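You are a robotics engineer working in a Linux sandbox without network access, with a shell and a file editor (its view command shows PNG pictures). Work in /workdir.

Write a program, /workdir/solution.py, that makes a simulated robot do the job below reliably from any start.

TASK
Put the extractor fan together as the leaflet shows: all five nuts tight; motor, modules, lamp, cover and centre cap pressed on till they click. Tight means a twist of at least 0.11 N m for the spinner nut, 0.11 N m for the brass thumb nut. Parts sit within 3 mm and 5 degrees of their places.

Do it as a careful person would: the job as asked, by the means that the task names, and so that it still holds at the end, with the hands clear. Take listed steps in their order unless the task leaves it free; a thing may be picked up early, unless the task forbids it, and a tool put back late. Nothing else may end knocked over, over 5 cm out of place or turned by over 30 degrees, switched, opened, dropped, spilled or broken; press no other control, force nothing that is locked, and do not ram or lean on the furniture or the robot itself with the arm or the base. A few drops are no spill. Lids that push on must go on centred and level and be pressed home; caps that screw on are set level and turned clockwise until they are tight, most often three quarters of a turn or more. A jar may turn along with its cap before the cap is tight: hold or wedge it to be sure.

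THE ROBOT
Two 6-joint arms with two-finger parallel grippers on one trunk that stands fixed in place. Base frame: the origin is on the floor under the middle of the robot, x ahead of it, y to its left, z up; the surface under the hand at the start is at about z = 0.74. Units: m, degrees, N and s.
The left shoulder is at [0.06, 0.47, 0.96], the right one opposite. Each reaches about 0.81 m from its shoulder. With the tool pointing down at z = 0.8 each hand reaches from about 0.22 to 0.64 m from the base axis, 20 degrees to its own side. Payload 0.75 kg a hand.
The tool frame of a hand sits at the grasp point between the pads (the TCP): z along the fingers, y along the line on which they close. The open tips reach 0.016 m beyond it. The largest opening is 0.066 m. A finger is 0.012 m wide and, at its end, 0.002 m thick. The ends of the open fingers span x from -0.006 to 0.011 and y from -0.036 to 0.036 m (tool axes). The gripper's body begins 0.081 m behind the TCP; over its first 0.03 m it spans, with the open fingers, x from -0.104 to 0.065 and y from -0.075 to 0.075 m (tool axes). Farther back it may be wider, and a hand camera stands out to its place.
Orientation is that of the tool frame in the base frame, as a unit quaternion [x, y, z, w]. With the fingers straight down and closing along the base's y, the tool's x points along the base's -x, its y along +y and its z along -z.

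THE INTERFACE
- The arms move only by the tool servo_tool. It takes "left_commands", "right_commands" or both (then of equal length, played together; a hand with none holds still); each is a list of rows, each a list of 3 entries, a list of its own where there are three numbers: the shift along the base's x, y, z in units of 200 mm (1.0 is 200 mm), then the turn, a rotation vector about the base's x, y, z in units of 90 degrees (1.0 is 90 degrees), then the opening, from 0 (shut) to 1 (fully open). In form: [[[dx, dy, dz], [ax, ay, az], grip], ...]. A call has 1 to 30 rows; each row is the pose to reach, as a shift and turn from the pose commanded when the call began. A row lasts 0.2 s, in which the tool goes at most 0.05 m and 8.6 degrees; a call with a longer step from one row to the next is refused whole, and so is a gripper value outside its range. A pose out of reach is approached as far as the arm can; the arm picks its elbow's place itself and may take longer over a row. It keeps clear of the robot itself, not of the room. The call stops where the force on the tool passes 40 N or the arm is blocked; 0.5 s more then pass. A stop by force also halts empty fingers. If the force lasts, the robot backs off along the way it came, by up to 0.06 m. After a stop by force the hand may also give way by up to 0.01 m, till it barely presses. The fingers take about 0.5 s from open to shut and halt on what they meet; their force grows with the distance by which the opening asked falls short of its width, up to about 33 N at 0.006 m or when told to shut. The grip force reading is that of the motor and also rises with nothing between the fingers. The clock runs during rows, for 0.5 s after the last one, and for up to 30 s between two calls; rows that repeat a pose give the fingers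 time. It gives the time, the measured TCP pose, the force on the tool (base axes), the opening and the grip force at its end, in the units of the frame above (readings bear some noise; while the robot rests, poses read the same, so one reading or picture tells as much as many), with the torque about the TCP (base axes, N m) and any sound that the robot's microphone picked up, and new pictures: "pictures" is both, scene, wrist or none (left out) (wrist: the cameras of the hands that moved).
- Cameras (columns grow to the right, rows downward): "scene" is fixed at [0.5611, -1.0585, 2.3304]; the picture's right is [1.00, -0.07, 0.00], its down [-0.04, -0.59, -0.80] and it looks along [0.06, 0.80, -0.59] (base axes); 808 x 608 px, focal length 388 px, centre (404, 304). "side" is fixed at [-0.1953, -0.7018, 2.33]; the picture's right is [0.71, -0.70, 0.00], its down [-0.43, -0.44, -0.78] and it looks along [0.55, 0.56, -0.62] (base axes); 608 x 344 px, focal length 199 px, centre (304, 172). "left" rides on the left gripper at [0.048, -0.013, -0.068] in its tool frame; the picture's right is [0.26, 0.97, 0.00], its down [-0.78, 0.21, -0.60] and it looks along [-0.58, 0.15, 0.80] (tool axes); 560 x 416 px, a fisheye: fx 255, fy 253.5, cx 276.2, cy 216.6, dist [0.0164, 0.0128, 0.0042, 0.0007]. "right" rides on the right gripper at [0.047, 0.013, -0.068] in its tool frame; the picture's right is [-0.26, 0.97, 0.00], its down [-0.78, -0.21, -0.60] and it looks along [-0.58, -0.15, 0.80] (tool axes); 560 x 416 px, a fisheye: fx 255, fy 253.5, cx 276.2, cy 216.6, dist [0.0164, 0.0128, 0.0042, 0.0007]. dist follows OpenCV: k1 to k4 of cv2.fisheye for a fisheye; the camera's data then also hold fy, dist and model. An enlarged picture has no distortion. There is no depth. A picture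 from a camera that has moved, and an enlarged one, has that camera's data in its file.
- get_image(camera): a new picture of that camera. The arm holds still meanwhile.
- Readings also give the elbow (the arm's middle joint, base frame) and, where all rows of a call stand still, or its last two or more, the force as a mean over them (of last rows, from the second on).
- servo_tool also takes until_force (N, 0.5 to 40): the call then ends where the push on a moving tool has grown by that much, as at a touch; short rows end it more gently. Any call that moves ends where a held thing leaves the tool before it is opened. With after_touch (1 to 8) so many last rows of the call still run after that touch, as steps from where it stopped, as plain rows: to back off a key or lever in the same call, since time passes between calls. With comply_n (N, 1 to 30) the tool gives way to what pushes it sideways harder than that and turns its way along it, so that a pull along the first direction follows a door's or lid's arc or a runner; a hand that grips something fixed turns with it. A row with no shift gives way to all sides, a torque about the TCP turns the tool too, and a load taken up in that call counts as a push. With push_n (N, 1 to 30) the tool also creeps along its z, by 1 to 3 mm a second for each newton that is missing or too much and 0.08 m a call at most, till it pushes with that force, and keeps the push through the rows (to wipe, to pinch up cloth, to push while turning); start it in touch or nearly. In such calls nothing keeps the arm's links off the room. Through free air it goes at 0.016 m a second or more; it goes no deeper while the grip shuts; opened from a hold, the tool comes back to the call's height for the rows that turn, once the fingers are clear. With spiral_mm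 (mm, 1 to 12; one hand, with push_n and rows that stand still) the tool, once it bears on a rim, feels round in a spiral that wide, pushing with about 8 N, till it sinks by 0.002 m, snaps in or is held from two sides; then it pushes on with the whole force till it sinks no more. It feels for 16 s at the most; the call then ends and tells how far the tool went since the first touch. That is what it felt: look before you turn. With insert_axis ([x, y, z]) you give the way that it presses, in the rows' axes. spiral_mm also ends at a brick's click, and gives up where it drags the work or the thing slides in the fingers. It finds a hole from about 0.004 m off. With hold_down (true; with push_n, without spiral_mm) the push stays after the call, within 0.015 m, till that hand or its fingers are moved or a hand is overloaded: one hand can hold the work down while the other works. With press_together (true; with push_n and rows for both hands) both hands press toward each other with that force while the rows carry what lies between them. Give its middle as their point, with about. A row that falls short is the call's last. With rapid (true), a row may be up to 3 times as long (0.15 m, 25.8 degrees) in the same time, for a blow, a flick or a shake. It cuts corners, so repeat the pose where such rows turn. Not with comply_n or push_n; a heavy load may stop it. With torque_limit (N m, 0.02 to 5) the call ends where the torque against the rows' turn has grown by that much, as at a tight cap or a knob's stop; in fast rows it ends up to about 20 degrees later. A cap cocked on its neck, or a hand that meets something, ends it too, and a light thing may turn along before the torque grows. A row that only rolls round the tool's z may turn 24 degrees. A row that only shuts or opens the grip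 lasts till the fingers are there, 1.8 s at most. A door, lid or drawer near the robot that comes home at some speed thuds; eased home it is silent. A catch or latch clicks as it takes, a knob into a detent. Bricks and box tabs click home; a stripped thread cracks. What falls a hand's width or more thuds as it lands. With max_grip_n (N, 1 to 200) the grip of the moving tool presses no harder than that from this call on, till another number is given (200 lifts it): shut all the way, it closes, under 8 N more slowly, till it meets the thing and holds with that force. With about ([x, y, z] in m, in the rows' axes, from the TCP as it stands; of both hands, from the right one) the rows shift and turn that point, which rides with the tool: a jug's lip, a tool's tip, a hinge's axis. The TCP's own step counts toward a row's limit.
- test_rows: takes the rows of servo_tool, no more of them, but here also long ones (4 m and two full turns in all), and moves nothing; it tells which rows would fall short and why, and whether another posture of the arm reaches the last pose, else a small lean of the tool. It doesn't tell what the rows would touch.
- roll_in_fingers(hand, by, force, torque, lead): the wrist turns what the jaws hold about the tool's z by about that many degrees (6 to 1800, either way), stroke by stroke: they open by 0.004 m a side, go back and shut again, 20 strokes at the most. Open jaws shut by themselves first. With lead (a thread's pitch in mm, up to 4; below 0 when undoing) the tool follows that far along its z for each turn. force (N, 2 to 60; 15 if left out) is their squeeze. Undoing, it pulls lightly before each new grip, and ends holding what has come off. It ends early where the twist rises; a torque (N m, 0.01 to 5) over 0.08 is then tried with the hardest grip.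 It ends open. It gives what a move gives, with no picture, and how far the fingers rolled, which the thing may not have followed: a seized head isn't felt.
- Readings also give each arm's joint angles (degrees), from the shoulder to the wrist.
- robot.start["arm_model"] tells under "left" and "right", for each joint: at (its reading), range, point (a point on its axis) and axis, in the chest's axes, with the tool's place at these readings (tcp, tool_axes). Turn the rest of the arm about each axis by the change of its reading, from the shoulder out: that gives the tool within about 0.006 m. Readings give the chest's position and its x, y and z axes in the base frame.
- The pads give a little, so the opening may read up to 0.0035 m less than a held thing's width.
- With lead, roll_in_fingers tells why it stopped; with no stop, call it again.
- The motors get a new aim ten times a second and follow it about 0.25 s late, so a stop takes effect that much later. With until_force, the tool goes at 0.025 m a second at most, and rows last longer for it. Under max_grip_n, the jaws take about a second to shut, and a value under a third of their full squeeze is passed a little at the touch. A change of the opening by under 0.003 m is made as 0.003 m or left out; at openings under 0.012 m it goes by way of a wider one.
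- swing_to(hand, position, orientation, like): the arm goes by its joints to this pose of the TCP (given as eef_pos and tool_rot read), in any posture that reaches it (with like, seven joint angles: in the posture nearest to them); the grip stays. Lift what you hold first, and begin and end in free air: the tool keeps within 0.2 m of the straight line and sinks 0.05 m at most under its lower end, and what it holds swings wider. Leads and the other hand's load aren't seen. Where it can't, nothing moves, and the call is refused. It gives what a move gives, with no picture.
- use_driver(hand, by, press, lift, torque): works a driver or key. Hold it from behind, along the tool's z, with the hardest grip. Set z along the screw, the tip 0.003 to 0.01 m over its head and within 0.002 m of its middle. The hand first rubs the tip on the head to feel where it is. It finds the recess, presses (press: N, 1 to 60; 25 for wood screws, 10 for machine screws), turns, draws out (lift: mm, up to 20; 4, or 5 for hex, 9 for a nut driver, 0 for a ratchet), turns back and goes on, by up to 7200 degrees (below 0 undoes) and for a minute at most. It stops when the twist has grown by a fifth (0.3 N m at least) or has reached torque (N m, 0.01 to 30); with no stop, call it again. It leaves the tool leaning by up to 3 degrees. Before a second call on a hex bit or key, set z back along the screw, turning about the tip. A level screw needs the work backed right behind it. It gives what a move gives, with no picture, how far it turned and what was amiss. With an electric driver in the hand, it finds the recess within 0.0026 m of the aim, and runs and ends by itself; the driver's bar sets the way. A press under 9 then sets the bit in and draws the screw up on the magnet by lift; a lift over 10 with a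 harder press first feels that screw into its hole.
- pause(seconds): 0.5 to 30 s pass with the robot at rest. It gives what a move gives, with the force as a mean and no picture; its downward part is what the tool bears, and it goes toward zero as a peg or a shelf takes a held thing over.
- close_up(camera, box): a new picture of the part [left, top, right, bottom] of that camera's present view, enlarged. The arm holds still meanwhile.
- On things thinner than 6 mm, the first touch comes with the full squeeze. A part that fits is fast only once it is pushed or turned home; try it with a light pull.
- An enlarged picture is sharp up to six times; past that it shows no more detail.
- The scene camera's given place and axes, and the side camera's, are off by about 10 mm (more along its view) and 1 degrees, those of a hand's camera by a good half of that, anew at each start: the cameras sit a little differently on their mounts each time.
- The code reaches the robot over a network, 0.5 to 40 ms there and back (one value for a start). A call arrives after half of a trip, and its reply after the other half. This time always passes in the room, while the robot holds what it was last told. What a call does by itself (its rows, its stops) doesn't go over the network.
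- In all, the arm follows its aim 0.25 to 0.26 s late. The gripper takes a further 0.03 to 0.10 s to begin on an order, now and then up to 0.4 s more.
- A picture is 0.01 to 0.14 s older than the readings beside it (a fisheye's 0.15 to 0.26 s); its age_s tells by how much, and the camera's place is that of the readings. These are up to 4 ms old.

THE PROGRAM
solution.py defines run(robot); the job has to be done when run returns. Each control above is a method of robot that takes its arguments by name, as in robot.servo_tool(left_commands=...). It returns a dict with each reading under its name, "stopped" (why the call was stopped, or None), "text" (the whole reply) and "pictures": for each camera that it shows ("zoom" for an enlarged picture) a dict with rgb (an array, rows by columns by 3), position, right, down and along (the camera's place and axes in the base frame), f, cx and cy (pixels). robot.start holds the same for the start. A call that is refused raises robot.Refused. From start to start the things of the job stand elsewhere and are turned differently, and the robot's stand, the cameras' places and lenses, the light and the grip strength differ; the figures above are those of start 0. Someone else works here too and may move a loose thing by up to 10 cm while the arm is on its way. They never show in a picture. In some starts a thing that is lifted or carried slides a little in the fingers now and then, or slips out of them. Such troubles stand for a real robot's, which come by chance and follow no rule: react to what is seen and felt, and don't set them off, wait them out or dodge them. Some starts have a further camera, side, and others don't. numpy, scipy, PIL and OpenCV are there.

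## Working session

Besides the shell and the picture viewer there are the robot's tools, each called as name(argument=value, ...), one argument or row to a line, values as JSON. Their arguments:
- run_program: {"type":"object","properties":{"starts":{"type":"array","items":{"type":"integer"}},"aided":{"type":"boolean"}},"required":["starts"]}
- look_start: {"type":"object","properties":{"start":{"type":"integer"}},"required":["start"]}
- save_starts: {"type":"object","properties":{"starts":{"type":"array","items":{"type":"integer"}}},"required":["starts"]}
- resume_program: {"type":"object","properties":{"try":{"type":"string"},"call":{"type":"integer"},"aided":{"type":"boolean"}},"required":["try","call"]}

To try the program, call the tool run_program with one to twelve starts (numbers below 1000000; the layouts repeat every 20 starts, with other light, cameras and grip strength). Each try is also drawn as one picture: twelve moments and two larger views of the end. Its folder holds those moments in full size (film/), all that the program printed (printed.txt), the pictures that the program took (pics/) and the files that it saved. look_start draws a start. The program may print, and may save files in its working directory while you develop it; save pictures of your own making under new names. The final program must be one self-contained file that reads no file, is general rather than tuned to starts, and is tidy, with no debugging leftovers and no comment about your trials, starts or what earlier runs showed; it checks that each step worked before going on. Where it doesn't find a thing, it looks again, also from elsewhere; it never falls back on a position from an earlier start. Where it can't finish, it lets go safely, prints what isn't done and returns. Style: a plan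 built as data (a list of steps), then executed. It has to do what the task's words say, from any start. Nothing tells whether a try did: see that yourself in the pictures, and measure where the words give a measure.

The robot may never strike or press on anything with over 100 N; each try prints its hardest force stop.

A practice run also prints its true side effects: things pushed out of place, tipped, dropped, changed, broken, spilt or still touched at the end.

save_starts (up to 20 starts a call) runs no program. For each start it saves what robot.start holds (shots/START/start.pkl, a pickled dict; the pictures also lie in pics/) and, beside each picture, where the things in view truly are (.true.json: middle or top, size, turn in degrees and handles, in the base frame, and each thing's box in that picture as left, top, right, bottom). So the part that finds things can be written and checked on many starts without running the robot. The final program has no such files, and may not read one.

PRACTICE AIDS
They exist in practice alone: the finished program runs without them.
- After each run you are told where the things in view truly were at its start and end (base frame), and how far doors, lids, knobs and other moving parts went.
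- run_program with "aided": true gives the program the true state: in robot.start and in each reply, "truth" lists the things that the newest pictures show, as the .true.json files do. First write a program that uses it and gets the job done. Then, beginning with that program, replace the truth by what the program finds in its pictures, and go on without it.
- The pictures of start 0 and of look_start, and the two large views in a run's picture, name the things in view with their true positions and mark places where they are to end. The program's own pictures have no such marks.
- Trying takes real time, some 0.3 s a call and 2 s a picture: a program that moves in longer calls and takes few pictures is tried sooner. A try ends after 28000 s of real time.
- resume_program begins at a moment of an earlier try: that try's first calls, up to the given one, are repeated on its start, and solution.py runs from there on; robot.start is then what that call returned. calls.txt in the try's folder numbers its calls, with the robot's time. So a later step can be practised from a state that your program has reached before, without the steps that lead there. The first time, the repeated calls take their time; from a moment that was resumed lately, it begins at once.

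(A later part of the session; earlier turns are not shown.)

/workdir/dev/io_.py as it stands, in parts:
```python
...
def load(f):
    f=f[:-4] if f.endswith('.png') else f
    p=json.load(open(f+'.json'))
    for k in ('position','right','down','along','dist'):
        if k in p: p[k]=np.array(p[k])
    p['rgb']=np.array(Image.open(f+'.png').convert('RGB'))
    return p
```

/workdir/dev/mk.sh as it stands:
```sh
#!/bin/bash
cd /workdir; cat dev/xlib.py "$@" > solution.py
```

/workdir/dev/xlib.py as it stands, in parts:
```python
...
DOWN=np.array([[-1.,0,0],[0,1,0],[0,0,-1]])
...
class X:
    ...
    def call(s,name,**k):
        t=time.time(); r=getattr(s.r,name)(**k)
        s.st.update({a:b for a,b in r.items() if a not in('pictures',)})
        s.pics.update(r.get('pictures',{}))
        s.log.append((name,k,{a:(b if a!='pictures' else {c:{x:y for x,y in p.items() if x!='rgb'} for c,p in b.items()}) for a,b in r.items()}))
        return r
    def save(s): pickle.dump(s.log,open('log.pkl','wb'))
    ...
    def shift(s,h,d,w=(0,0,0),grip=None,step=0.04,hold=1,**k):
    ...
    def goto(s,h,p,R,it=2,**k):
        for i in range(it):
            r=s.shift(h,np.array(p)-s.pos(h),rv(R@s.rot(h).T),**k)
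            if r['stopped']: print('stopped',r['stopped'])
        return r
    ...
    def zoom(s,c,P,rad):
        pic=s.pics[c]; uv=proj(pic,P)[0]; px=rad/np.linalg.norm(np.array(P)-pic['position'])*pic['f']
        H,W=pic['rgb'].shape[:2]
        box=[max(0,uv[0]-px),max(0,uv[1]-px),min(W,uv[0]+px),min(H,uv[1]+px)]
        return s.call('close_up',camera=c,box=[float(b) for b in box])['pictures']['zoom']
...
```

```bash
cd /workdir/dev; cat m_r.py; cat cal0.py; cat m_h.py; cat e6.py; cat io_.py; cat mont.py; ls ../runs/009_start0/pics | grep png | tr '\n' ' '
```

```text
from m_q import *
class L(Shape):
    def __init__(s,c,sp=1): super().__init__(c,sp); s.cones=[]
    def cone(s,r0,z0,r1,z1):
        t=s.n(np.hypot(r1-r0,z1-z0)*2); s.cones.append((r0+t*(r1-r0),z0+t*(z1-z0),(r1-r0)/(z1-z0)))
    def samples(s,eye):
        P,T=super().samples(eye);P=[P];T=[T]
        for r,z,k in s.cones:
            c=(r[0]+k*(eye[2]-z[0]))/np.hypot(*eye[:2]);a0=np.arctan2(eye[1],eye[0]);da=np.arccos(np.clip(c,-1,1))
            for a in(a0+da,a0-da):
                P.append(np.c_[r*np.cos(a),r*np.sin(a),z if abs(c)<1 else z*0+1e4]);T.append(np.tile(unit([k*np.cos(a),k*np.sin(a),1]),(len(r),1)))
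        return np.concatenate(P),np.concatenate(T)
def motor(p,c): return lathe(L(c),[(20,p['b']),(20,p['o0']),(20,p['o1']),(20,p['t0']),(p['r1'],p['t']),(p['br'],p['bz']),(p['sr'],p['bz']),(p['sr'],p['s0']),(p['sr2'],p['s1'])],[(20,p['b'],p['t0']),(p['sr'],p['bz'],p['s0'])],[(0,20,p['b'],p['t0']),(0,p['r1'],0,p['t']),(0,p['br'],0,p['bz']),(0,p['sr'],0,p['s0']),(0,p['sr2'],0,p['s1'])])
def nut(p,c): return lathe(L(c),[(p['r'],p['b']),(p['r'],p['t0']),(p['r1'],12),(p['h'],12)],[(p['r'],p['b'],p['t0'])],[(p['h'],p['r'],p['b'],p['t0']),(p['h'],p['r1'],0,12)])
def nutl(p,c): return lathe(L(c),[(p['r'],p['b']),(p['r'],p['t0']),(p['r1'],12),(p['h'],12),(p['r0'],0),(p['h0'],0),(p['h'],p['hz'])],[(p['r'],p['b'],p['t0'])],[(p['h0'],p['r'],p['b'],p['t0']),(p['h0'],p['r1'],0,12),(p['h'],p['r1'],p['hz'],12)])
def lamp(p,c): return lathe(L(c),[(7,p['b']),(7,p['m']),(7,p['t0']),(p['r1'],24)],[(7,p['b'],p['t0'])],[(0,7,p['b'],p['t0']),(0,p['r1'],0,24)])
def cap(p,c): return lathe(L(c),[(p['r'],p['b']),(p['r'],p['t0']),(p['r1'],14),(p['pr'],p['pz'])],[(p['r'],p['b'],p['t0'])],[(0,p['r'],p['b'],p['t0']),(0,p['r1'],8,14),(0,p['pr'],p['pz'],8)])
def spinner(p,c):
    s=lathe(L(c),[(p['r'],p['b']),(p['r'],p['t0'])],[(p['r'],p['b'],p['t0'])],[(0,p['r'],p['b'],p['t0']),(0,p['r1'],1,p['z1']),(0,p['r2'],1,p['z2'])])
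    s.cone(p['r'],p['t0'],p['r1'],p['z1']);s.cone(p['r1'],p['z1'],p['r2'],p['z2']);s.circle(0,0,p['r1'],p['z1']);s.circle(0,0,p['r2'],p['z2']);return s
def timer(p,c):
    s=L(c);s.box(0,0,p['w'],p['L'],0,p['h']);s.tube(0,0,0,p['br'],p['h'],p['bz']);return s
def grille(p,c):
    s=L(c,2);s.tube(0,0,p['hi'],p['ho'],0,p['hz'],foot=False)
    for k in range(6):
        r=p['r0']+k*p['dr'];s.tube(0,0,r-p['rw'],r+p['rw'],0,p['rz'],foot=False)
    for a in(-1,1):
        for b in(-1,1):
            s.tube(p['e']*a,p['e']*b,p['ei'],p['eo'],0,p['ez'])
            u=np.array([a,b,0])/2**.5;v=np.array([-b,a,0])/2**.5
            for g in(-1,1): s.line(u*58+g*v*p['aw']+[0,0,p['ez']],u*72+g*v*p['aw']+[0,0,p['ez']])
    return s
def impeller(p,c):
    s=L(c);s.tube(0,0,p['hi'],p['ho'],14,24,foot=False);s.tubes.append((0,0,0,p['ho'],0,20))
    for k in range(5):
        R=Rz(72*k)@Rx(p['pit']);f=lambda x,y:R@[x,y,0]+[0,0,p['z']]
        w=lambda x:p['w0']+(p['w1']-p['w0'])*(x-16)/22
        for g in(-1,1): s.line(f(17,g*w(17)+p['y']),f(38,g*w(38)+p['y']))
        s.line(f(p['R'],-8+p['y']),f(p['R'],8+p['y']))
    return s
def joint(pics,T,build,par,free,rngs):
    par=dict(par);D=np.zeros((len(pics),3))
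    for rng in rngs:
        sh=build(par,None);fr=free if rng<=9 else [];shs=[build({**par,k:par[k]+0.01},sh.counts) for k in fr];Js=[];rs=[];Ws=[]
        for i,p in enumerate(pics):
            G=pose(t=D[i])@p['W'];idx,uv,n=visible(p,sh,G@T);off,w=search(p,uv,n,rng);m=uv+off[:,None]*n;eye=inv(G@T)[:3,3]
            f=lambda s,T:((pc(p,app(T,s.samples(eye)[0][idx]))-m)*n).sum(1)
            r=f(sh,G@T);A=np.zeros((len(r),6+len(fr)+D.size))
            A[:,:6+len(fr)]=np.stack([(f(sh,G@T@exp6(e*1e-4))-r)/1e-4 for e in np.eye(6)]+[(f(s,G@T)-r)/.01 for s in shs],1)
            A[:,6+len(fr)+3*i:][:,:3]=np.stack([(f(sh,pose(t=e*1e-3)@G@T)-r)/1e-3 for e in np.eye(3)],1)
            Js.append(A);rs.append(r);Ws.append(w/(1+(r/(rng*.3))**2))
        J=np.vstack(Js);r=np.concatenate(rs);W=np.concatenate(Ws);pr=np.r_[[1]*3,[300]*3,[3]*len(fr),[100]*D.size]
        d=-np.linalg.solve(J.T@(J*W[:,None])+np.diag(pr),J.T@(W*r)+np.r_[np.zeros(6+len(fr)),100*D.ravel()])
        T=T@exp6(d[:6]);D+=d[6+len(fr):].reshape(-1,3)
        for k,v in zip(fr,d[6:]): par[k]+=v
    print('med %.2f'%np.median(np.abs(r)),T[:3,3].round(1),np.degrees(rv(T[:3,:3])).round(1),'D',np.abs(D).max().round(2),{k:round(float(v),2) for k,v in par.items()})
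    return par,[pose(t=D[i])@p['W']@T for i,p in enumerate(pics)]
J=[('motor',motor,dict(b=1.5,o0=16,o1=24,t0=28.5,r1=18.5,t=30,br=6,bz=31,sr=3,s0=62,sr2=2.2,s1=63),[181,185,188,192,12,15],pose(Rz(0),(321,216,749))),
('nut',nut,dict(r=10,b=.8,t0=11.2,r1=9.2,h=2.9),[161,164,167,171],pose(Rz(0),(531,-230,749))),
('nutl',nutl,dict(r=10,b=.8,t0=11.2,r1=9.2,h=2.9,r0=9.2,h0=4,hz=1),[253,256,260,263],pose(Rx(90),(468,175,750))),
('lamp',lamp,dict(b=.5,m=12,t0=22,r1=5),[124,128,131,135,85,89],pose(Rz(0),(528,-367,749))),
('spinner',spinner,dict(r=12,b=.5,t0=11,r1=10,z1=15,r2=6,z2=17.3),[235,239,242,245,39],pose(Rz(0),(534,189,749))),
('timer',timer,dict(w=22,L=34,h=28,br=5,bz=29.5),[105,109,113,116],pose(Rz(178),(400,-192,749))),
('cap',cap,dict(r=21,b=6,t0=12,r1=19,pr=14.5,pz=.5),[143,146,150,153,93,97],pose(Rot.from_rotvec(np.radians(23)*unit([-.7,-.7,0])).as_matrix(),(305,-177,745.5))),
('grille',grille,dict(hi=14.8,ho=18,hz=24,r0=21.5,dr=6.7,rw=1.6,rz=3,e=58,ei=3.2,eo=9,ez=4,aw=4),[218,221,224,228,28,31],pose(Rz(177),(486,338,749))),
('imp',impeller,dict(hi=3.1,ho=15,pit=25,z=9,w0=6,w1=12,R=44,y=0),[200,203,206,210,20,23],pose(Rz(164),(349,444,749)))]
if __name__=='__main__':
  out=[]
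  for name,b,par,ids,T in J:
    if len(sys.argv)>1 and name not in sys.argv: continue
    pics=[get(i) for i in ids];print(name,end=' ')
    par,Ts=joint(pics,T,b,par,list(par),(30,25,20,20,15,15,12,12,10,10,9,8,7,6,5,4,4,3,3,3) if name!='grille' else (6,5,4,4,3,3,3,2,2,2))
    out.append(cv2.resize(draw(pics[2],b(par,None),Ts[2]),(500,500),interpolation=cv2.INTER_AREA)[::-1,::-1])
  out+=[out[0]*0]*(-len(out)%3)
  Image.fromarray(np.vstack([np.hstack(out[i:i+3]) for i in range(0,len(out),3)])).save('../pics/a.png')
from kin import *
_x,_m,M0=pickle.load(open('/workdir/dev/cal0.pkl','rb'))
def gravs(sc,Tr):
    pts=[(1,(sc[1][1]+sc[2][1])/2),(3,(sc[2][1]+sc[4][1])/2),(5,Tr[:3,3]-0.11*Tr[:3,2])]
    return np.array([sum(m*a@np.cross(c-p,[0,0,-9.81]) for (k,c),m in zip(pts,[.8,.8,.9]) if k>=i) for i,(a,p) in enumerate(sc)])
def mount(h): return M0[h]@exp6(_x[3+(h=='right')*36:][6:12])
def truetool(h,st):
    y=_x[3+(h=='right')*36:][:36]*_m;q=st[h+'_joint angles'];sc,F=screws(h,q);Tr=toolpose(st,h);E=np.eye(4);tg=gravs(sc,Tr)
    for i,(a,p) in enumerate(sc):
        R=Rot.from_rotvec(a*(y[i]+y[12+i]*tg[i]*.01)).as_matrix();E=E@pose(R,p-R@p)
    return exp6(y[30:36]*.01)@E@Tr
def truecam(h,st): return truetool(h,st)@mount(h)
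from mfit import *
def build(p,cnt):
    s=Shape(cnt); t=p['t']; dx=p['dx']
    s.box(0,0,216,160,p['foot'],t,solid=False)
    for x,y,w,h in((-108+12,0,24,160),(108-42,0,84,160),(0,66,216,28),(0,-66,216,28)): s.solid(x,y,w,h,p['foot'],t)
    s.tubes.append((dx,0,p['dri'],76,p['foot'],t))
    s.tube(dx,0,p['dri'],p['dro'],t,p['dz']); s.circle(dx,0,p['dri'],p['dlow'])
    s.tube(dx,0,p['cri'],p['cro'],p['cz0'],p['cz'],foot=False); s.circle(dx,0,p['cri'],p['cfl']); s.tubes.append((dx,0,0,p['cro'],0,p['cfl']))
    for a in(-1,1):
        for b in(-1,1):
            x=dx+a*p['ps'];y=b*p['ps']; s.tube(x,y,0,p['pr'],t,p['pz']); s.tube(x,y,0,p['sr'],p['pz'],p['sz'],foot=False)
    sx=p['sx'];s.box(sx,p['sy'],p['sw'],p['sl'],t,p['skz'],solid=False)
    for y,w,l in((p['b1y'],p['b1w'],p['b1l']),(p['b2y'],p['b2w'],p['b2l'])): s.rect(sx,y,w,l,p['skz']); s.rect(sx,y,w,l,p['bfl'])
    ys=[p['sy']-p['sl']/2,p['b2y']-p['b2l']/2,p['b2y']+p['b2l']/2,p['b1y']-p['b1l']/2,p['b1y']+p['b1l']/2,p['sy']+p['sl']/2]
    for a,b in zip(ys[::2],ys[1::2]): s.solid(sx,(a+b)/2,p['sw'],b-a,t-1,p['skz'])
    for a in(-1,1): s.solid(sx+a*(p['sw']+p['b1w'])/4,p['sy'],(p['sw']-p['b1w'])/2,p['sl'],t-1,p['skz'])
    s.tube(p['lx'],p['ly'],p['lri'],p['lro'],t,p['lz']); s.circle(p['lx'],p['ly'],p['lri'],p['lfl'])
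    return s
par=dict(t=8,foot=0,dx=-28.5,dri=50,dro=53.5,dz=60,dlow=0,cri=20.5,cro=24,cz0=4,cz=18,cfl=8,ps=57.3,pr=7,pz=62,sr=2.5,sz=79,sx=76,sy=20,sw=35,sl=91,skz=16,b1y=42,b1w=23,b1l=35,b2y=-7.5,b2w=23,b2l=23,bfl=8,lx=76,ly=-57,lri=7.3,lro=10.4,lz=16,lfl=8)
if __name__=='__main__':
    fs=sorted(glob.glob('../runs/005_start0/pics/*zoom.png'))[:28]
    pics=[load(f) for f in fs]; Th=mm(pose(Rz(-2),[.442,-.027,.74])); sh=build(par,None); Ts=[]
    for p in pics:
        fingermask(p); T=inv(mm(campose(p)))@Th; T=coarse(p,sh,T,step=5); T,q=fitpose(p,sh,T); Ts.append(T); print(round(q,2),end=' ')
    pickle.dump(Ts,open('/tmp/Ts.pkl','wb'))
    for i in range(4): par,Ts=bundle(pics,Ts,build,par,list(par),rngs=(5,4,3,3) if i<2 else (2,2,2,2))
    pickle.dump((par,Ts),open('/tmp/Ts.pkl','wb')); sh=build(par,None)
    Image.fromarray(np.hstack([draw(pics[i],sh,Ts[i])[100:1100,150:1050] for i in (3,11)])[::-1,::-1]).save('../pics/a.png')
sys.path.insert(0,'/workdir/dev')
import cal0
def tgoto(x,h,P,R,**k):
    for i in range(2):
        T=cal0.truetool(h,x.st); x.shift(h,np.array(P)-T[:3,3],rv(R@T[:3,:3].T),hold=2,**k)
def look(x,h,P,R,rad,tc):
    tgoto(x,h,np.array(P)-R@np.array(tc),R)
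    C=cal0.truecam(h,x.st); pic=dict(x.pics[h]); pic.update(position=C[:3,3],right=C[:3,0],down=C[:3,1],along=C[:3,2]); x.pics[h]=pic
    x.zoom(h,P,rad)
def run(robot):
    x=X(robot); h='right'
    x.img('scene'); x.img('left'); x.img('right')
    tgoto(x,'left',[0.30,0.40,1.0],DOWN)
    tgoto(x,h,[0.45,-0.25,0.9],DOWN,grip=0.5)
    x.zoom('scene',[0.356,-0.01,0.77],0.18)
    for pitch in (0,-35):
        for yaw in (-100,-70,-40,-10,20,50,80,110,140,170,200):
            R=Rz(90)@Ry(pitch)@Rz(-90)@Rz(yaw if pitch==0 else 100-yaw)@DOWN
            x.goto(h,[0.47,-0.05 if pitch else -0.15,0.88],R,it=1,hold=2); x.zoom('scene',x.pos(h)-0.07*R[:,2],0.16)
    x.goto(h,[0.40,-0.25,0.93],DOWN,it=1)
    for g in (1,0.6,0.3): x.shift(h,[0,0,0],grip=g,hold=3); x.img(h)
    x.shift(h,[0,0,0],grip=1)
    for h,sg,parts in (('right',-1,(((.400,-.192,.764),.03),((.528,-.367,.761),.022),((.303,-.175,.752),.034),((.531,-.23,.755),.018))),('left',1,(((.321,.216,.78),.045),((.349,.444,.761),.06),((.486,.338,.761),.10),((.534,.189,.758),.022),((.468,.169,.75),.02)))):
        for P,rad in parts:
            az=np.degrees(np.arctan2(P[1]-0.47*sg,P[0]-0.06))
            tgoto(x,h,np.array(P)+[-0.03,0,0.13],Rz(az)@DOWN)
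            for yaw,pitch in ((0,8),(-70,-25),(0,-35),(70,-25)):
                look(x,h,P,Rz(az+yaw)@Ry(pitch)@DOWN,rad,(0,0,0.07+rad*.6))
            tgoto(x,h,np.array(P)+[-0.03,0,0.13],Rz(az)@DOWN)
        tgoto(x,h,[0.30,0.40*sg,1.0],DOWN)
    x.save()
import json,numpy as np,cv2,glob,os
from PIL import Image
def load(f):
    f=f[:-4] if f.endswith('.png') else f
    p=json.load(open(f+'.json'))
    for k in ('position','right','down','along','dist'):
        if k in p: p[k]=np.array(p[k])
    p['rgb']=np.array(Image.open(f+'.png').convert('RGB'))
    return p
import sys,glob,os
from PIL import Image,ImageDraw
def mont(files,out,cols=4,size=380,rot=0):
    rows=(len(files)+cols-1)//cols
    W=Image.new('RGB',(cols*size,rows*size))
    for i,f in enumerate(files):
        m=Image.open(f).convert('RGB').rotate(rot); s=size/max(m.size); m=m.resize((int(m.size[0]*s),int(m.size[1]*s)),Image.LANCZOS)
        ImageDraw.Draw(m).text((3,3),os.path.basename(f)[:-4],fill=(255,0,255))
        W.paste(m,((i%cols)*size,(i//cols)*size))
    W.save(out)
if __name__=='__main__':
    mont(sys.argv[5:],sys.argv[1],int(sys.argv[2]),int(sys.argv[3]),int(sys.argv[4]))
030_zoom.png 031_scene.png 032_left.png 033_right.png 039_zoom.png 041_zoom.png 044_zoom.png 046_zoom.png 048_zoom.png 051_zoom.png 053_zoom.png 055_zoom.png 058_zoom.png 060_zoom.png 062_zoom.png 065_zoom.png 067_zoom.png 069_zoom.png 071_zoom.png 074_zoom.png 076_zoom.png 078_zoom.png 081_zoom.png 083_zoom.png 085_zoom.png 088_zoom.png 090_zoom.png 094_right.png 096_right.png 098_right.png 106_zoom.png 109_zoom.png 113_zoom.png 116_zoom.png 124_zoom.png 128_zoom.png 131_zoom.png 135_zoom.png 143_zoom.png 146_zoom.png 150_zoom.png 153_zoom.png 161_zoom.png 164_zoom.png 167_zoom.png 171_zoom.png 181_zoom.png 185_zoom.png 188_zoom.png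 192_zoom.png 200_zoom.png 203_zoom.png 206_zoom.png 210_zoom.png 218_zoom.png 221_zoom.png 224_zoom.png 228_zoom.png 235_zoom.png 239_zoom.png 242_zoom.png 245_zoom.png 253_zoom.png 256_zoom.png 260_zoom.png 263_zoom.png 
```

View /workdir/start0/pics/000_scene.png

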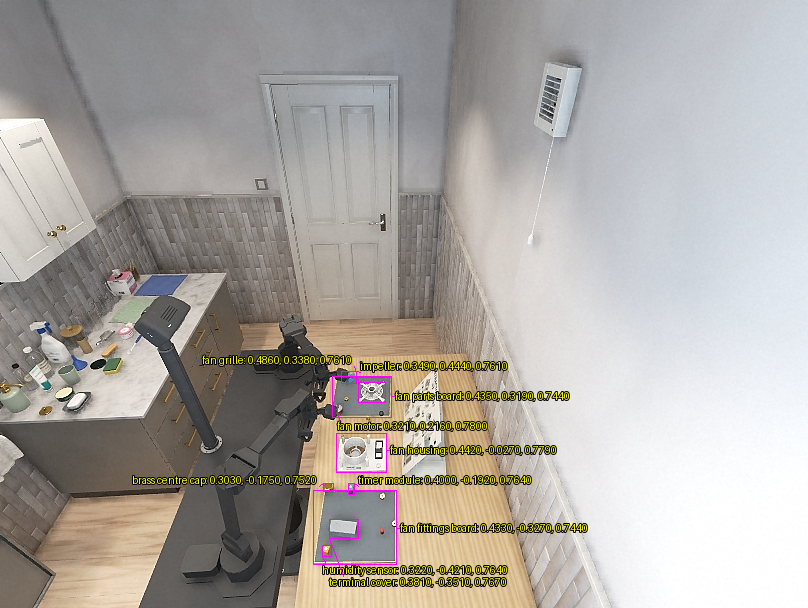

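```bash
cd /workdir/dev; cat m_q.py; sed -i 's/\[105,109,113,116\]/[106,109,113,116]/' m_r.py; rm -f ../pics/a.png; python3 m_r.py timer cap grille imp
```

```text
from cal0 import *
from m_p import lathe
V={int(os.path.basename(v[0])[:3]):v for v in views('../runs/009_start0')}
V4={int(os.path.basename(v[0])[:3]):v for v in views('../runs/004_start0')}
def get(i):
    f,h,st,_=V[i] if i>100 else V4[i];p=load(f);p['W']=inv(mm(truecam(h,st)));return p
def warp(p,T,w,res):
    g=(np.arange(int(w/res))+.5)*res-w/2;X,Y=np.meshgrid(g,-g);uv=pc(p,app(p['W']@T,np.c_[X.ravel(),Y.ravel(),0*X.ravel()])).astype(np.float32).reshape(*X.shape,2)
    im=cv2.remap(p['rgb'],uv[...,0],uv[...,1],cv2.INTER_LINEAR)
    return im
def grid(im,w,step):
    n=im.shape[0]
    for k in np.arange(-int(w/2/step),int(w/2/step)+1):
        c=int(n/2+k*step/w*n)
        for j in range(0,n,6): im[j,min(c,n-1)]=im[min(c,n-1),j]=(255,0,0) if k==0 else (255,0,255)
    return im
if __name__=='__main__':
    out=[cv2.resize(get(i)['rgb'],(500,500)) for i in (256,263,150)]
    out.append(grid(warp(get(218),pose(Rz(177),(486,338,753)),150,.3),150,10))
    out.append(grid(warp(get(200),pose(Rz(164),(349,444,760)),100,.2),100,10))
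    out.append(cv2.resize(get(224)['rgb'],(500,500)))
    Image.fromarray(np.vstack([np.hstack(out[i:i+3]) for i in(0,3)])).save('../pics/a.png')
timer med 0.51 [ 401.3 -192.7  749.2] [ -1.2  -0.5 178.4] D 0.34 {'w': 21.74, 'L': 33.63, 'h': 27.51, 'br': 5.02, 'bz': 29.27}
cap med 0.29 [ 302.3 -178.4  745.2] [-22.9   0.3  -3.1] D 1.44 {'r': 20.93, 'b': 5.36, 't0': 11.95, 'r1': 18.94, 'pr': 13.94, 'pz': -0.3}
grille med 0.34 [485.9 338.  750.8] [ -0.3  -0.1 177.4] D 0.71 {'hi': 15.92, 'ho': 15.87, 'hz': 20.62, 'r0': 19.81, 'dr': 7.04, 'rw': 1.87, 'rz': 2.06, 'e': 58.38, 'ei': 3.03, 'eo': 9.06, 'ez': 2.14, 'aw': 5.11}
imp med 0.28 [350.3 444.4 748.4] [ -0.1  -0.2 164.2] D 1.0 {'hi': 3.36, 'ho': 17.08, 'pit': 23.5, 'z': 8.82, 'w0': 7.18, 'w1': 13.32, 'R': 44.1, 'y': -0.25}
```

View /workdir/pics/a.png

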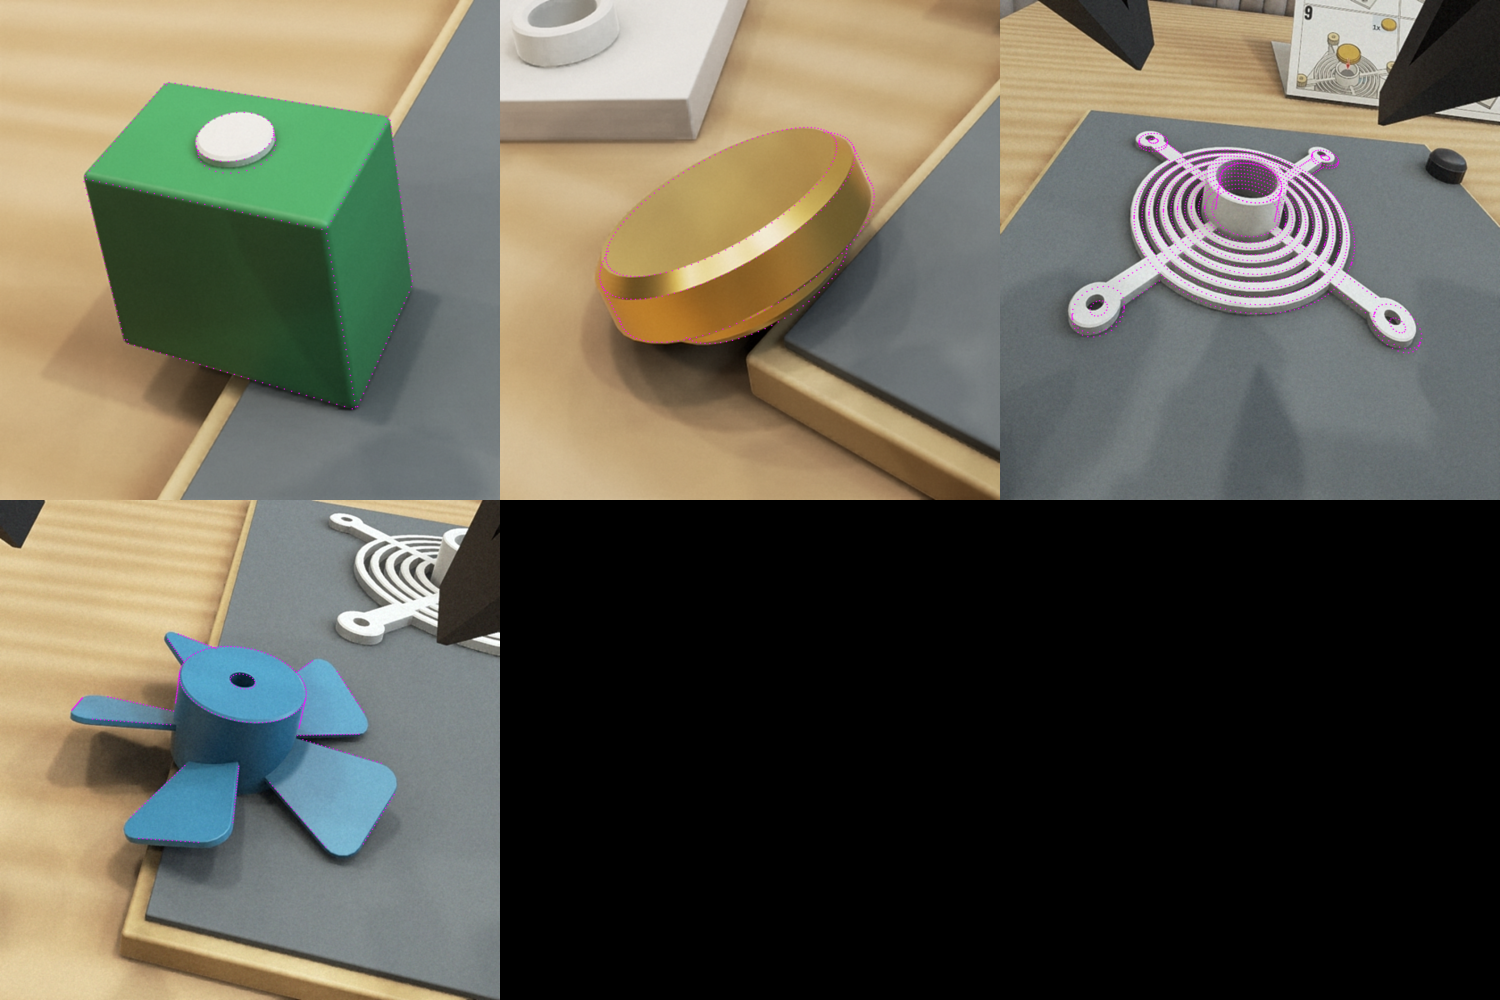

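```bash
cd /workdir; rm -f pics/a.png; python3 - <<'E'
from PIL import Image
import numpy as np
ims=[np.array(Image.open(f'runs/009_start0/pics/{i}_right.png').convert('RGB')) for i in ('094','096','098')]
ims=[(255*(a/255.)**0.5).astype(np.uint8) for a in ims]
b=[np.array(Image.open(f'runs/005_start0/pics/{i}_zoom.png').convert('RGB').resize((420,420))) for i in ('106','110','114','118')]
b=[(255*(a/255.)**0.6).astype(np.uint8) for a in b]
Image.fromarray(np.vstack([np.hstack(ims),np.hstack(b)])).save('pics/a.png')
E
python3 - <<'E'
import pickle
s=pickle.load(open('/workdir/shots/0/start.pkl','rb'))
print(s.keys()); print(s['arm_model'])
for k in (1,2,3):
    s=pickle.load(open(f'/workdir/shots/{k}/start.pkl','rb')); print(s['chest position'],s['chest axes'],s['arm_model']['left']['point'][:2])
E
```

```text
dict_keys(['stopped', 'text', 'clock', 'left_eef_pos', 'left_tool_rot', 'left_wrist_force', 'left_moment', 'left_grip_width', 'left_grip_force', 'left_joint angles', 'left_elbow', 'right_eef_pos', 'right_tool_rot', 'right_wrist_force', 'right_moment', 'right_grip_width', 'right_grip_force', 'right_joint angles', 'right_elbow', 'chest position', 'chest axes', 'pictures', 'arm_model'])
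{'left': {'at': [61.63, 25.4, 0.0, 53.33, -0.02, 102.16, 61.51], 'range': [[-175.0, 175.0], [-104.0, 70.0], [0.0, 0.0], [2.0, 178.0], [-175.0, 175.0], [-105.0, 126.0], [-175.0, 175.0]], 'point': [[0.06, 0.47, -0.048], [0.06, 0.47, 0.0], [0.06, 0.47, 0.0], [0.1467, 0.3095, 0.2455], [0.2399, 0.1369, 0.2846], [0.2865, 0.0506, 0.3041], [0.2858, 0.052, 0.1994]], 'axis': [[0.0, 0.0, -1.0], [0.8799, 0.4752, 0.0], [0.0, 0.0, 0.0], [0.8799, 0.4752, 0.0], [-0.466, 0.8629, -0.1955], [0.8798, 0.4753, 0.0003], [0.0071, -0.0138, 0.9999]], 'slides': [False, False, False, False, False, False, False], 'tcp': [0.2852, 0.0533, 0.1044], 'tool_axes': [[-1.0, 0.0011, 0.0063], [0.0011, 0.9999, 0.0138], [-0.0063, 0.0138, -0.9999]]}, 'right': {'at': [59.68, 8.27, 0.0, 77.4, 0.04, 95.04, 59.59], 'range': [[-175.0, 175.0], [-104.0, 70.0], [0.0, 0.0], [2.0, 178.0], [-175.0, 175.0], [-105.0, 126.0], [-175.0, 175.0]], 'point': [[0.06, -0.47, -0.0481], [0.06, -0.47, 0.0], [0.06, -0.47, 0.0], [0.1115, -0.3819, 0.2883], [0.2122, -0.2097, 0.3034], [0.2625, -0.1236, 0.3109], [0.2618, -0.1247, 0.2062]], 'axis': [[0.0, 0.0, 1.0], [-0.8632, 0.5048, 0.0], [0.0, 0.0, 0.0], [-0.8632, 0.5048, 0.0], [0.5033, 0.8608, 0.0754], [-0.8633, 0.5047, 0.0007], [-0.0069, -0.0104, -0.9999]], 'slides': [False, False, False, False, False, False, False], 'tcp': [0.2612, -0.1257, 0.1112], 'tool_axes': [[-1.0, -0.0008, 0.0061], [-0.0009, 0.9999, -0.0104], [-0.0061, -0.0104, -0.9999]]}}
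[-0.0, 0.0, 0.96] [[1.0, 0.0, 0.0], [0.0, 1.0, 0.0], [0.0, 0.0, 1.0]] [[0.06, 0.47, -0.048], [0.06, 0.47, 0.0]]
[0.0, 0.0, 0.9602] [[1.0, -0.0004, 0.0], [0.0004, 1.0, 0.0], [0.0, 0.0, 1.0]] [[0.06, 0.47, -0.048], [0.06, 0.47, 0.0]]
[-0.0001, 0.0001, 0.96] [[1.0, -0.0004, 0.0], [0.0004, 1.0, 0.0], [0.0, 0.0, 1.0]] [[0.06, 0.47, -0.0481], [0.06, 0.47, 0.0]]
```

View /workdir/pics/a.png

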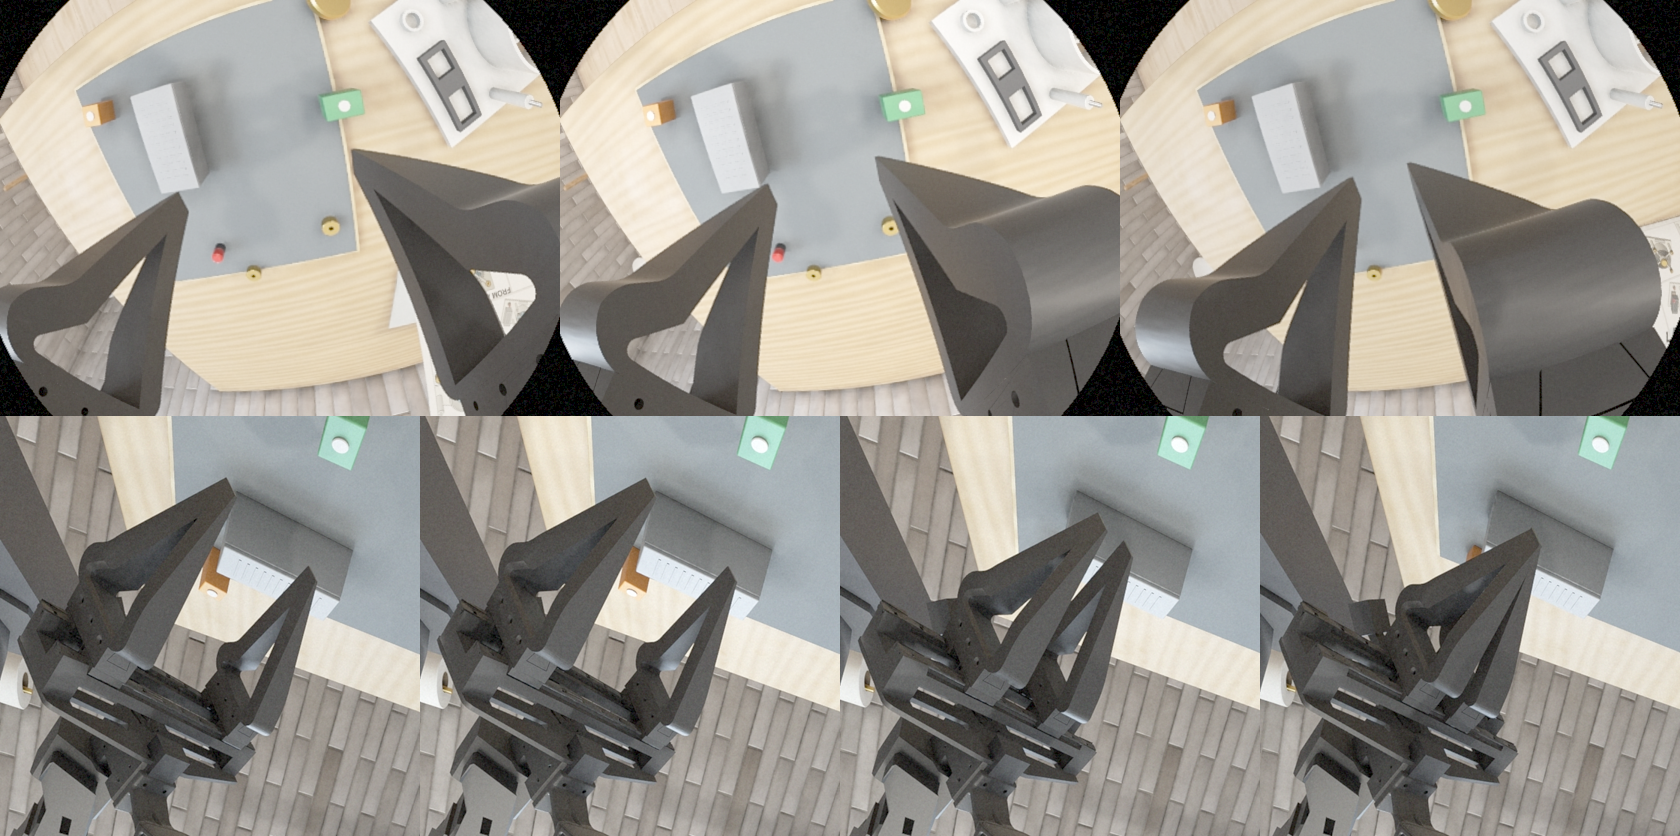

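```bash
cd /workdir; cat > dev/e7.py <<'E'
def run(robot):
    x=X(robot); print('wall',time.time()%10000)
    for h,sg in(('left',1),('right',-1)):
        x.goto(h,[0.42,0.12*sg+0.1*sg,0.86],DOWN,it=1,hold=2)
        for g in (1,0.7,0.45,0.25,0):
            x.shift(h,[0,0,0],grip=g,hold=4)
            x.call('close_up',camera=h,box=[120,70,440,390]); print(h,x.st[h+'_grip_width'],x.st[h+'_grip_force'])
    x.save(); print('wall',time.time()%10000)
E
dev/mk.sh dev/e7.py
```

```text
(no output)
```

run_program(
  starts=[0,1,2],
)

```text
start 0: the program ran to its end; ended at 22 s after 22 calls; force stops 0; side effects: none; picture: runs/010_start0/film.png
truly, at the start (base frame, m): fan housing middle [0.442, -0.027, 0.779], turned -2.0 degrees; impeller middle [0.349, 0.444, 0.761], turned 164.0 degrees; fan grille middle [0.486, 0.338, 0.761], turned 177.0 degrees; fan motor middle [0.321, 0.216, 0.78], turned -125.0 degrees; spinner nut middle [0.534, 0.189, 0.758], turned 126.0 degrees; timer module middle [0.4, -0.192, 0.764], turned 178.0 degrees; humidity sensor middle [0.322, -0.421, 0.764], turned -19.0 degrees; pilot lamp middle [0.528, -0.367, 0.761], turned 161.0 degrees; terminal cover middle [0.381, -0.351, 0.767], turned -99.0 degrees; brass thumb nut middle [0.354, 0.291, 0.755], turned 48.0 degrees; brass thumb nut middle [0.468, 0.169, 0.75], turned 173.0 degrees; brass thumb nut middle [0.531, -0.23, 0.755], turned 30.0 degrees; brass thumb nut middle [0.577, -0.34, 0.755], turned -90.0 degrees; brass centre cap middle [0.303, -0.175, 0.752], turned 33.0 degrees; fan fittings board middle [0.433, -0.327, 0.744], turned -93.0 degrees; fan parts board middle [0.435, 0.319, 0.744], turned -93.0 degrees
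truly, at the end (base frame, m): fan housing middle [0.442, -0.027, 0.779], turned -2.0 degrees; impeller middle [0.349, 0.444, 0.761], turned 164.0 degrees; fan grille middle [0.486, 0.338, 0.761], turned 177.0 degrees; fan motor middle [0.321, 0.216, 0.78], turned -125.0 degrees; spinner nut middle [0.534, 0.189, 0.758], turned 126.0 degrees; timer module middle [0.4, -0.192, 0.764], turned 178.0 degrees; humidity sensor middle [0.322, -0.421, 0.764], turned -19.0 degrees; pilot lamp middle [0.528, -0.367, 0.761], turned 161.0 degrees; terminal cover middle [0.381, -0.351, 0.767], turned -99.0 degrees; brass thumb nut middle [0.354, 0.291, 0.755], turned 48.0 degrees; brass thumb nut middle [0.468, 0.169, 0.75], turned 173.0 degrees; brass thumb nut middle [0.531, -0.23, 0.755], turned 30.0 degrees; brass thumb nut middle [0.577, -0.34, 0.755], turned -90.0 degrees; brass centre cap middle [0.303, -0.175, 0.752], turned 33.0 degrees; fan parts board middle [0.435, 0.319, 0.744], turned -93.0 degrees; fan fittings board middle [0.433, -0.327, 0.744], turned -93.0 degrees
wall 9967.511103391647
left 0.0659 0.0
left 0.0459 0.1
left 0.03 0.1
left 0.0159 0.1
left 0.0 24.9
right 0.0659 0.1
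right 0.0459 0.1
right 0.03 0.1
right 0.0159 0.0
right 0.0 25.9
wall 9991.244581460953

start 1: the program ran to its end; ended at 21 s after 22 calls; force stops 0; side effects: none; picture: runs/010_start1/film.png
truly, at the start (base frame, m): fan housing middle [0.419, -0.113, 0.779], turned 32.0 degrees; impeller middle [0.465, 0.184, 0.761], turned 58.0 degrees; fan grille middle [0.547, 0.34, 0.761], turned -3.0 degrees; fan motor middle [0.291, 0.211, 0.78], turned -81.0 degrees; spinner nut middle [0.39, 0.379, 0.758], turned 103.0 degrees; timer module middle [0.367, -0.504, 0.764], turned -173.0 degrees; humidity sensor middle [0.47, -0.445, 0.764], turned 123.0 degrees; pilot lamp middle [0.477, -0.359, 0.761], turned -156.0 degrees; terminal cover middle [0.543, -0.404, 0.767], turned 20.0 degrees; brass thumb nut middle [0.557, 0.126, 0.75], turned -66.0 degrees; brass thumb nut middle [0.311, 0.147, 0.755], turned -117.0 degrees; brass thumb nut middle [0.465, -0.52, 0.755], turned -113.0 degrees; brass thumb nut middle [0.293, -0.474, 0.755], turned 146.0 degrees; brass centre cap middle [0.372, -0.314, 0.756], turned -166.0 degrees; fan fittings board middle [0.422, -0.414, 0.744], turned -86.0 degrees; fan parts board middle [0.398, 0.258, 0.744], turned -90.0 degrees
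truly, at the end (base frame, m): fan housing middle [0.419, -0.113, 0.779], turned 32.0 degrees; impeller middle [0.465, 0.184, 0.761], turned 58.0 degrees; fan grille middle [0.547, 0.34, 0.761], turned -3.0 degrees; fan motor middle [0.291, 0.211, 0.78], turned -81.0 degrees; spinner nut middle [0.39, 0.379, 0.758], turned 103.0 degrees; timer module middle [0.367, -0.504, 0.764], turned -173.0 degrees; humidity sensor middle [0.47, -0.445, 0.764], turned 123.0 degrees; pilot lamp middle [0.477, -0.359, 0.761], turned -156.0 degrees; terminal cover middle [0.543, -0.404, 0.767], turned 20.0 degrees; brass thumb nut middle [0.557, 0.126, 0.75], turned -66.0 degrees; brass thumb nut middle [0.311, 0.147, 0.755], turned -117.0 degrees; brass thumb nut middle [0.465, -0.52, 0.755], turned -113.0 degrees; brass thumb nut middle [0.293, -0.474, 0.755], turned 146.0 degrees; brass centre cap middle [0.372, -0.314, 0.756], turned -166.0 degrees; fan parts board middle [0.398, 0.258, 0.744], turned -90.0 degrees; fan fittings board middle [0.422, -0.414, 0.744], turned -86.0 degrees
wall 9967.343961000443
left 0.066 0.2
left 0.046 0.1
left 0.0299 0.1
left 0.0161 0.0
left 0.0 24.4
right 0.066 0.1
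right 0.046 0.1
right 0.0299 0.0
right 0.0169 0.0
right 0.0 24.7
wall 9989.274862766266

start 2: the program ran to its end; ended at 21 s after 22 calls; force stops 0; side effects: none; picture: runs/010_start2/film.png
truly, at the start (base frame, m): fan housing middle [0.386, 0.138, 0.779], turned -7.0 degrees; impeller middle [0.347, 0.528, 0.761], turned 7.0 degrees; fan grille middle [0.507, 0.549, 0.761], turned 92.0 degrees; fan motor middle [0.302, 0.283, 0.78], turned -159.0 degrees; spinner nut middle [0.455, 0.283, 0.758], turned -30.0 degrees; timer module middle [0.316, -0.394, 0.751], turned 92.0 degrees; humidity sensor middle [0.411, -0.209, 0.764], turned 92.0 degrees; pilot lamp middle [0.36, -0.162, 0.761], turned 49.0 degrees; terminal cover middle [0.307, -0.277, 0.767], turned -86.0 degrees; brass thumb nut middle [0.31, 0.388, 0.755], turned 74.0 degrees; brass thumb nut middle [0.515, 0.272, 0.751], turned -128.0 degrees; brass thumb nut middle [0.307, -0.335, 0.755], turned -170.0 degrees; brass thumb nut middle [0.529, -0.338, 0.755], turned -102.0 degrees; brass centre cap middle [0.552, -0.094, 0.752], turned 151.0 degrees; fan fittings board middle [0.41, -0.233, 0.744], turned -94.0 degrees; fan parts board middle [0.413, 0.414, 0.744], turned -89.0 degrees
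truly, at the end (base frame, m): fan housing middle [0.386, 0.138, 0.779], turned -7.0 degrees; impeller middle [0.347, 0.528, 0.761], turned 7.0 degrees; fan grille middle [0.507, 0.549, 0.761], turned 92.0 degrees; fan motor middle [0.302, 0.283, 0.78], turned -159.0 degrees; spinner nut middle [0.455, 0.283, 0.758], turned -30.0 degrees; timer module middle [0.316, -0.394, 0.751], turned 92.0 degrees; humidity sensor middle [0.411, -0.209, 0.764], turned 92.0 degrees; pilot lamp middle [0.36, -0.162, 0.761], turned 49.0 degrees; terminal cover middle [0.307, -0.277, 0.767], turned -86.0 degrees; brass thumb nut middle [0.31, 0.388, 0.755], turned 74.0 degrees; brass thumb nut middle [0.515, 0.272, 0.751], turned -128.0 degrees; brass thumb nut middle [0.307, -0.335, 0.755], turned -170.0 degrees; brass thumb nut middle [0.529, -0.338, 0.755], turned -102.0 degrees; brass centre cap middle [0.552, -0.094, 0.752], turned 151.0 degrees; fan fittings board middle [0.41, -0.233, 0.744], turned -94.0 degrees; fan parts board middle [0.413, 0.414, 0.744], turned -89.0 degrees
wall 9966.907709360123
left 0.0661 0.1
left 0.046 0.0
left 0.03 0.0
left 0.016 0.0
left 0.0 22.9
right 0.0661 0.1
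right 0.046 0.0
right 0.03 0.1
right 0.0171 0.2
right 0.0 22.7
wall 9989.259333848953
```

```bash
cd /workdir; ls runs; for d in runs/01*; do echo $d; ls -la --time-style=full-iso $d | head -12; done
```

```text
002_start0
003_start0
004_start0
005_start0
006_start0
007_start0
008_start0
009_start0
010_start0
010_start1
010_start2
runs/010_start0
total 980
drwxr-xr-x  4 agent agent   4096 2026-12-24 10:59:57.115930584 +0000 .
drwxr-xr-x 13 agent agent   4096 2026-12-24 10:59:26.519929466 +0000 ..
-rw-r--r--  1 agent agent    424 1970-01-01 00:00:00.000000000 +0000 calls.txt
drwxr-xr-x  2 agent agent   4096 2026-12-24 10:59:57.111930584 +0000 film
-rw-r--r--  1 agent agent 931366 1970-01-01 00:00:00.000000000 +0000 film.png
-rw-r--r--  1 agent agent  39159 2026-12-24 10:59:51.244416524 +0000 log.pkl
drwxr-xr-x  2 agent agent   4096 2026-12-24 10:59:51.227280495 +0000 pics
-rw-r--r--  1 agent agent    203 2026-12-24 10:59:51.244416524 +0000 printed.txt
-rw-r--r--  1 agent agent   3825 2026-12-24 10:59:26.346671268 +0000 solution.py
runs/010_start1
total 1012
drwxr-xr-x  4 agent agent   4096 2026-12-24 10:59:55.439930523 +0000 .
drwxr-xr-x 13 agent agent   4096 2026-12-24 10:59:26.519929466 +0000 ..
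-rw-r--r--  1 agent agent    424 1970-01-01 00:00:00.000000000 +0000 calls.txt
drwxr-xr-x  2 agent agent   4096 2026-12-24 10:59:55.431930522 +0000 film
-rw-r--r--  1 agent agent 966620 1970-01-01 00:00:00.000000000 +0000 film.png
-rw-r--r--  1 agent agent  38560 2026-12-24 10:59:49.271930297 +0000 log.pkl
drwxr-xr-x  2 agent agent   4096 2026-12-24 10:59:49.259674982 +0000 pics
-rw-r--r--  1 agent agent    203 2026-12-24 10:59:49.271930297 +0000 printed.txt
-rw-r--r--  1 agent agent   3825 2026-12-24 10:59:26.528322027 +0000 solution.py
runs/010_start2
total 1040
drwxr-xr-x  4 agent agent   4096 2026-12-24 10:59:55.435930523 +0000 .
drwxr-xr-x 13 agent agent   4096 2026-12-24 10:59:26.519929466 +0000 ..
-rw-r--r--  1 agent agent    424 1970-01-01 00:00:00.000000000 +0000 calls.txt
drwxr-xr-x  2 agent agent   4096 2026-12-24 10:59:55.427930522 +0000 film
-rw-r--r--  1 agent agent 993233 1970-01-01 00:00:00.000000000 +0000 film.png
-rw-r--r--  1 agent agent  38492 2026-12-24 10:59:49.259176842 +0000 log.pkl
drwxr-xr-x  2 agent agent   4096 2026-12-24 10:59:49.244055233 +0000 pics
-rw-r--r--  1 agent agent    200 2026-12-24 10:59:49.259176842 +0000 printed.txt
-rw-r--r--  1 agent agent   3825 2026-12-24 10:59:25.933912233 +0000 solution.py
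```

```bash
cd /workdir; rm -f pics/a.png; python3 - <<'E'
from PIL import Image
import numpy as np,glob
fs=sorted(glob.glob('runs/010_start0/pics/*zoom.png'))
ims=[np.array(Image.open(f).convert('RGB')) for f in fs]
ims=[(255*(a/255.)**0.55).astype(np.uint8) for a in ims]
Image.fromarray(np.vstack([np.hstack([ims[i] for i in (0,2,4)]),np.hstack([ims[i] for i in (5,7,8)])])).save('pics/a.png')
E
```

```text
(no output)
```

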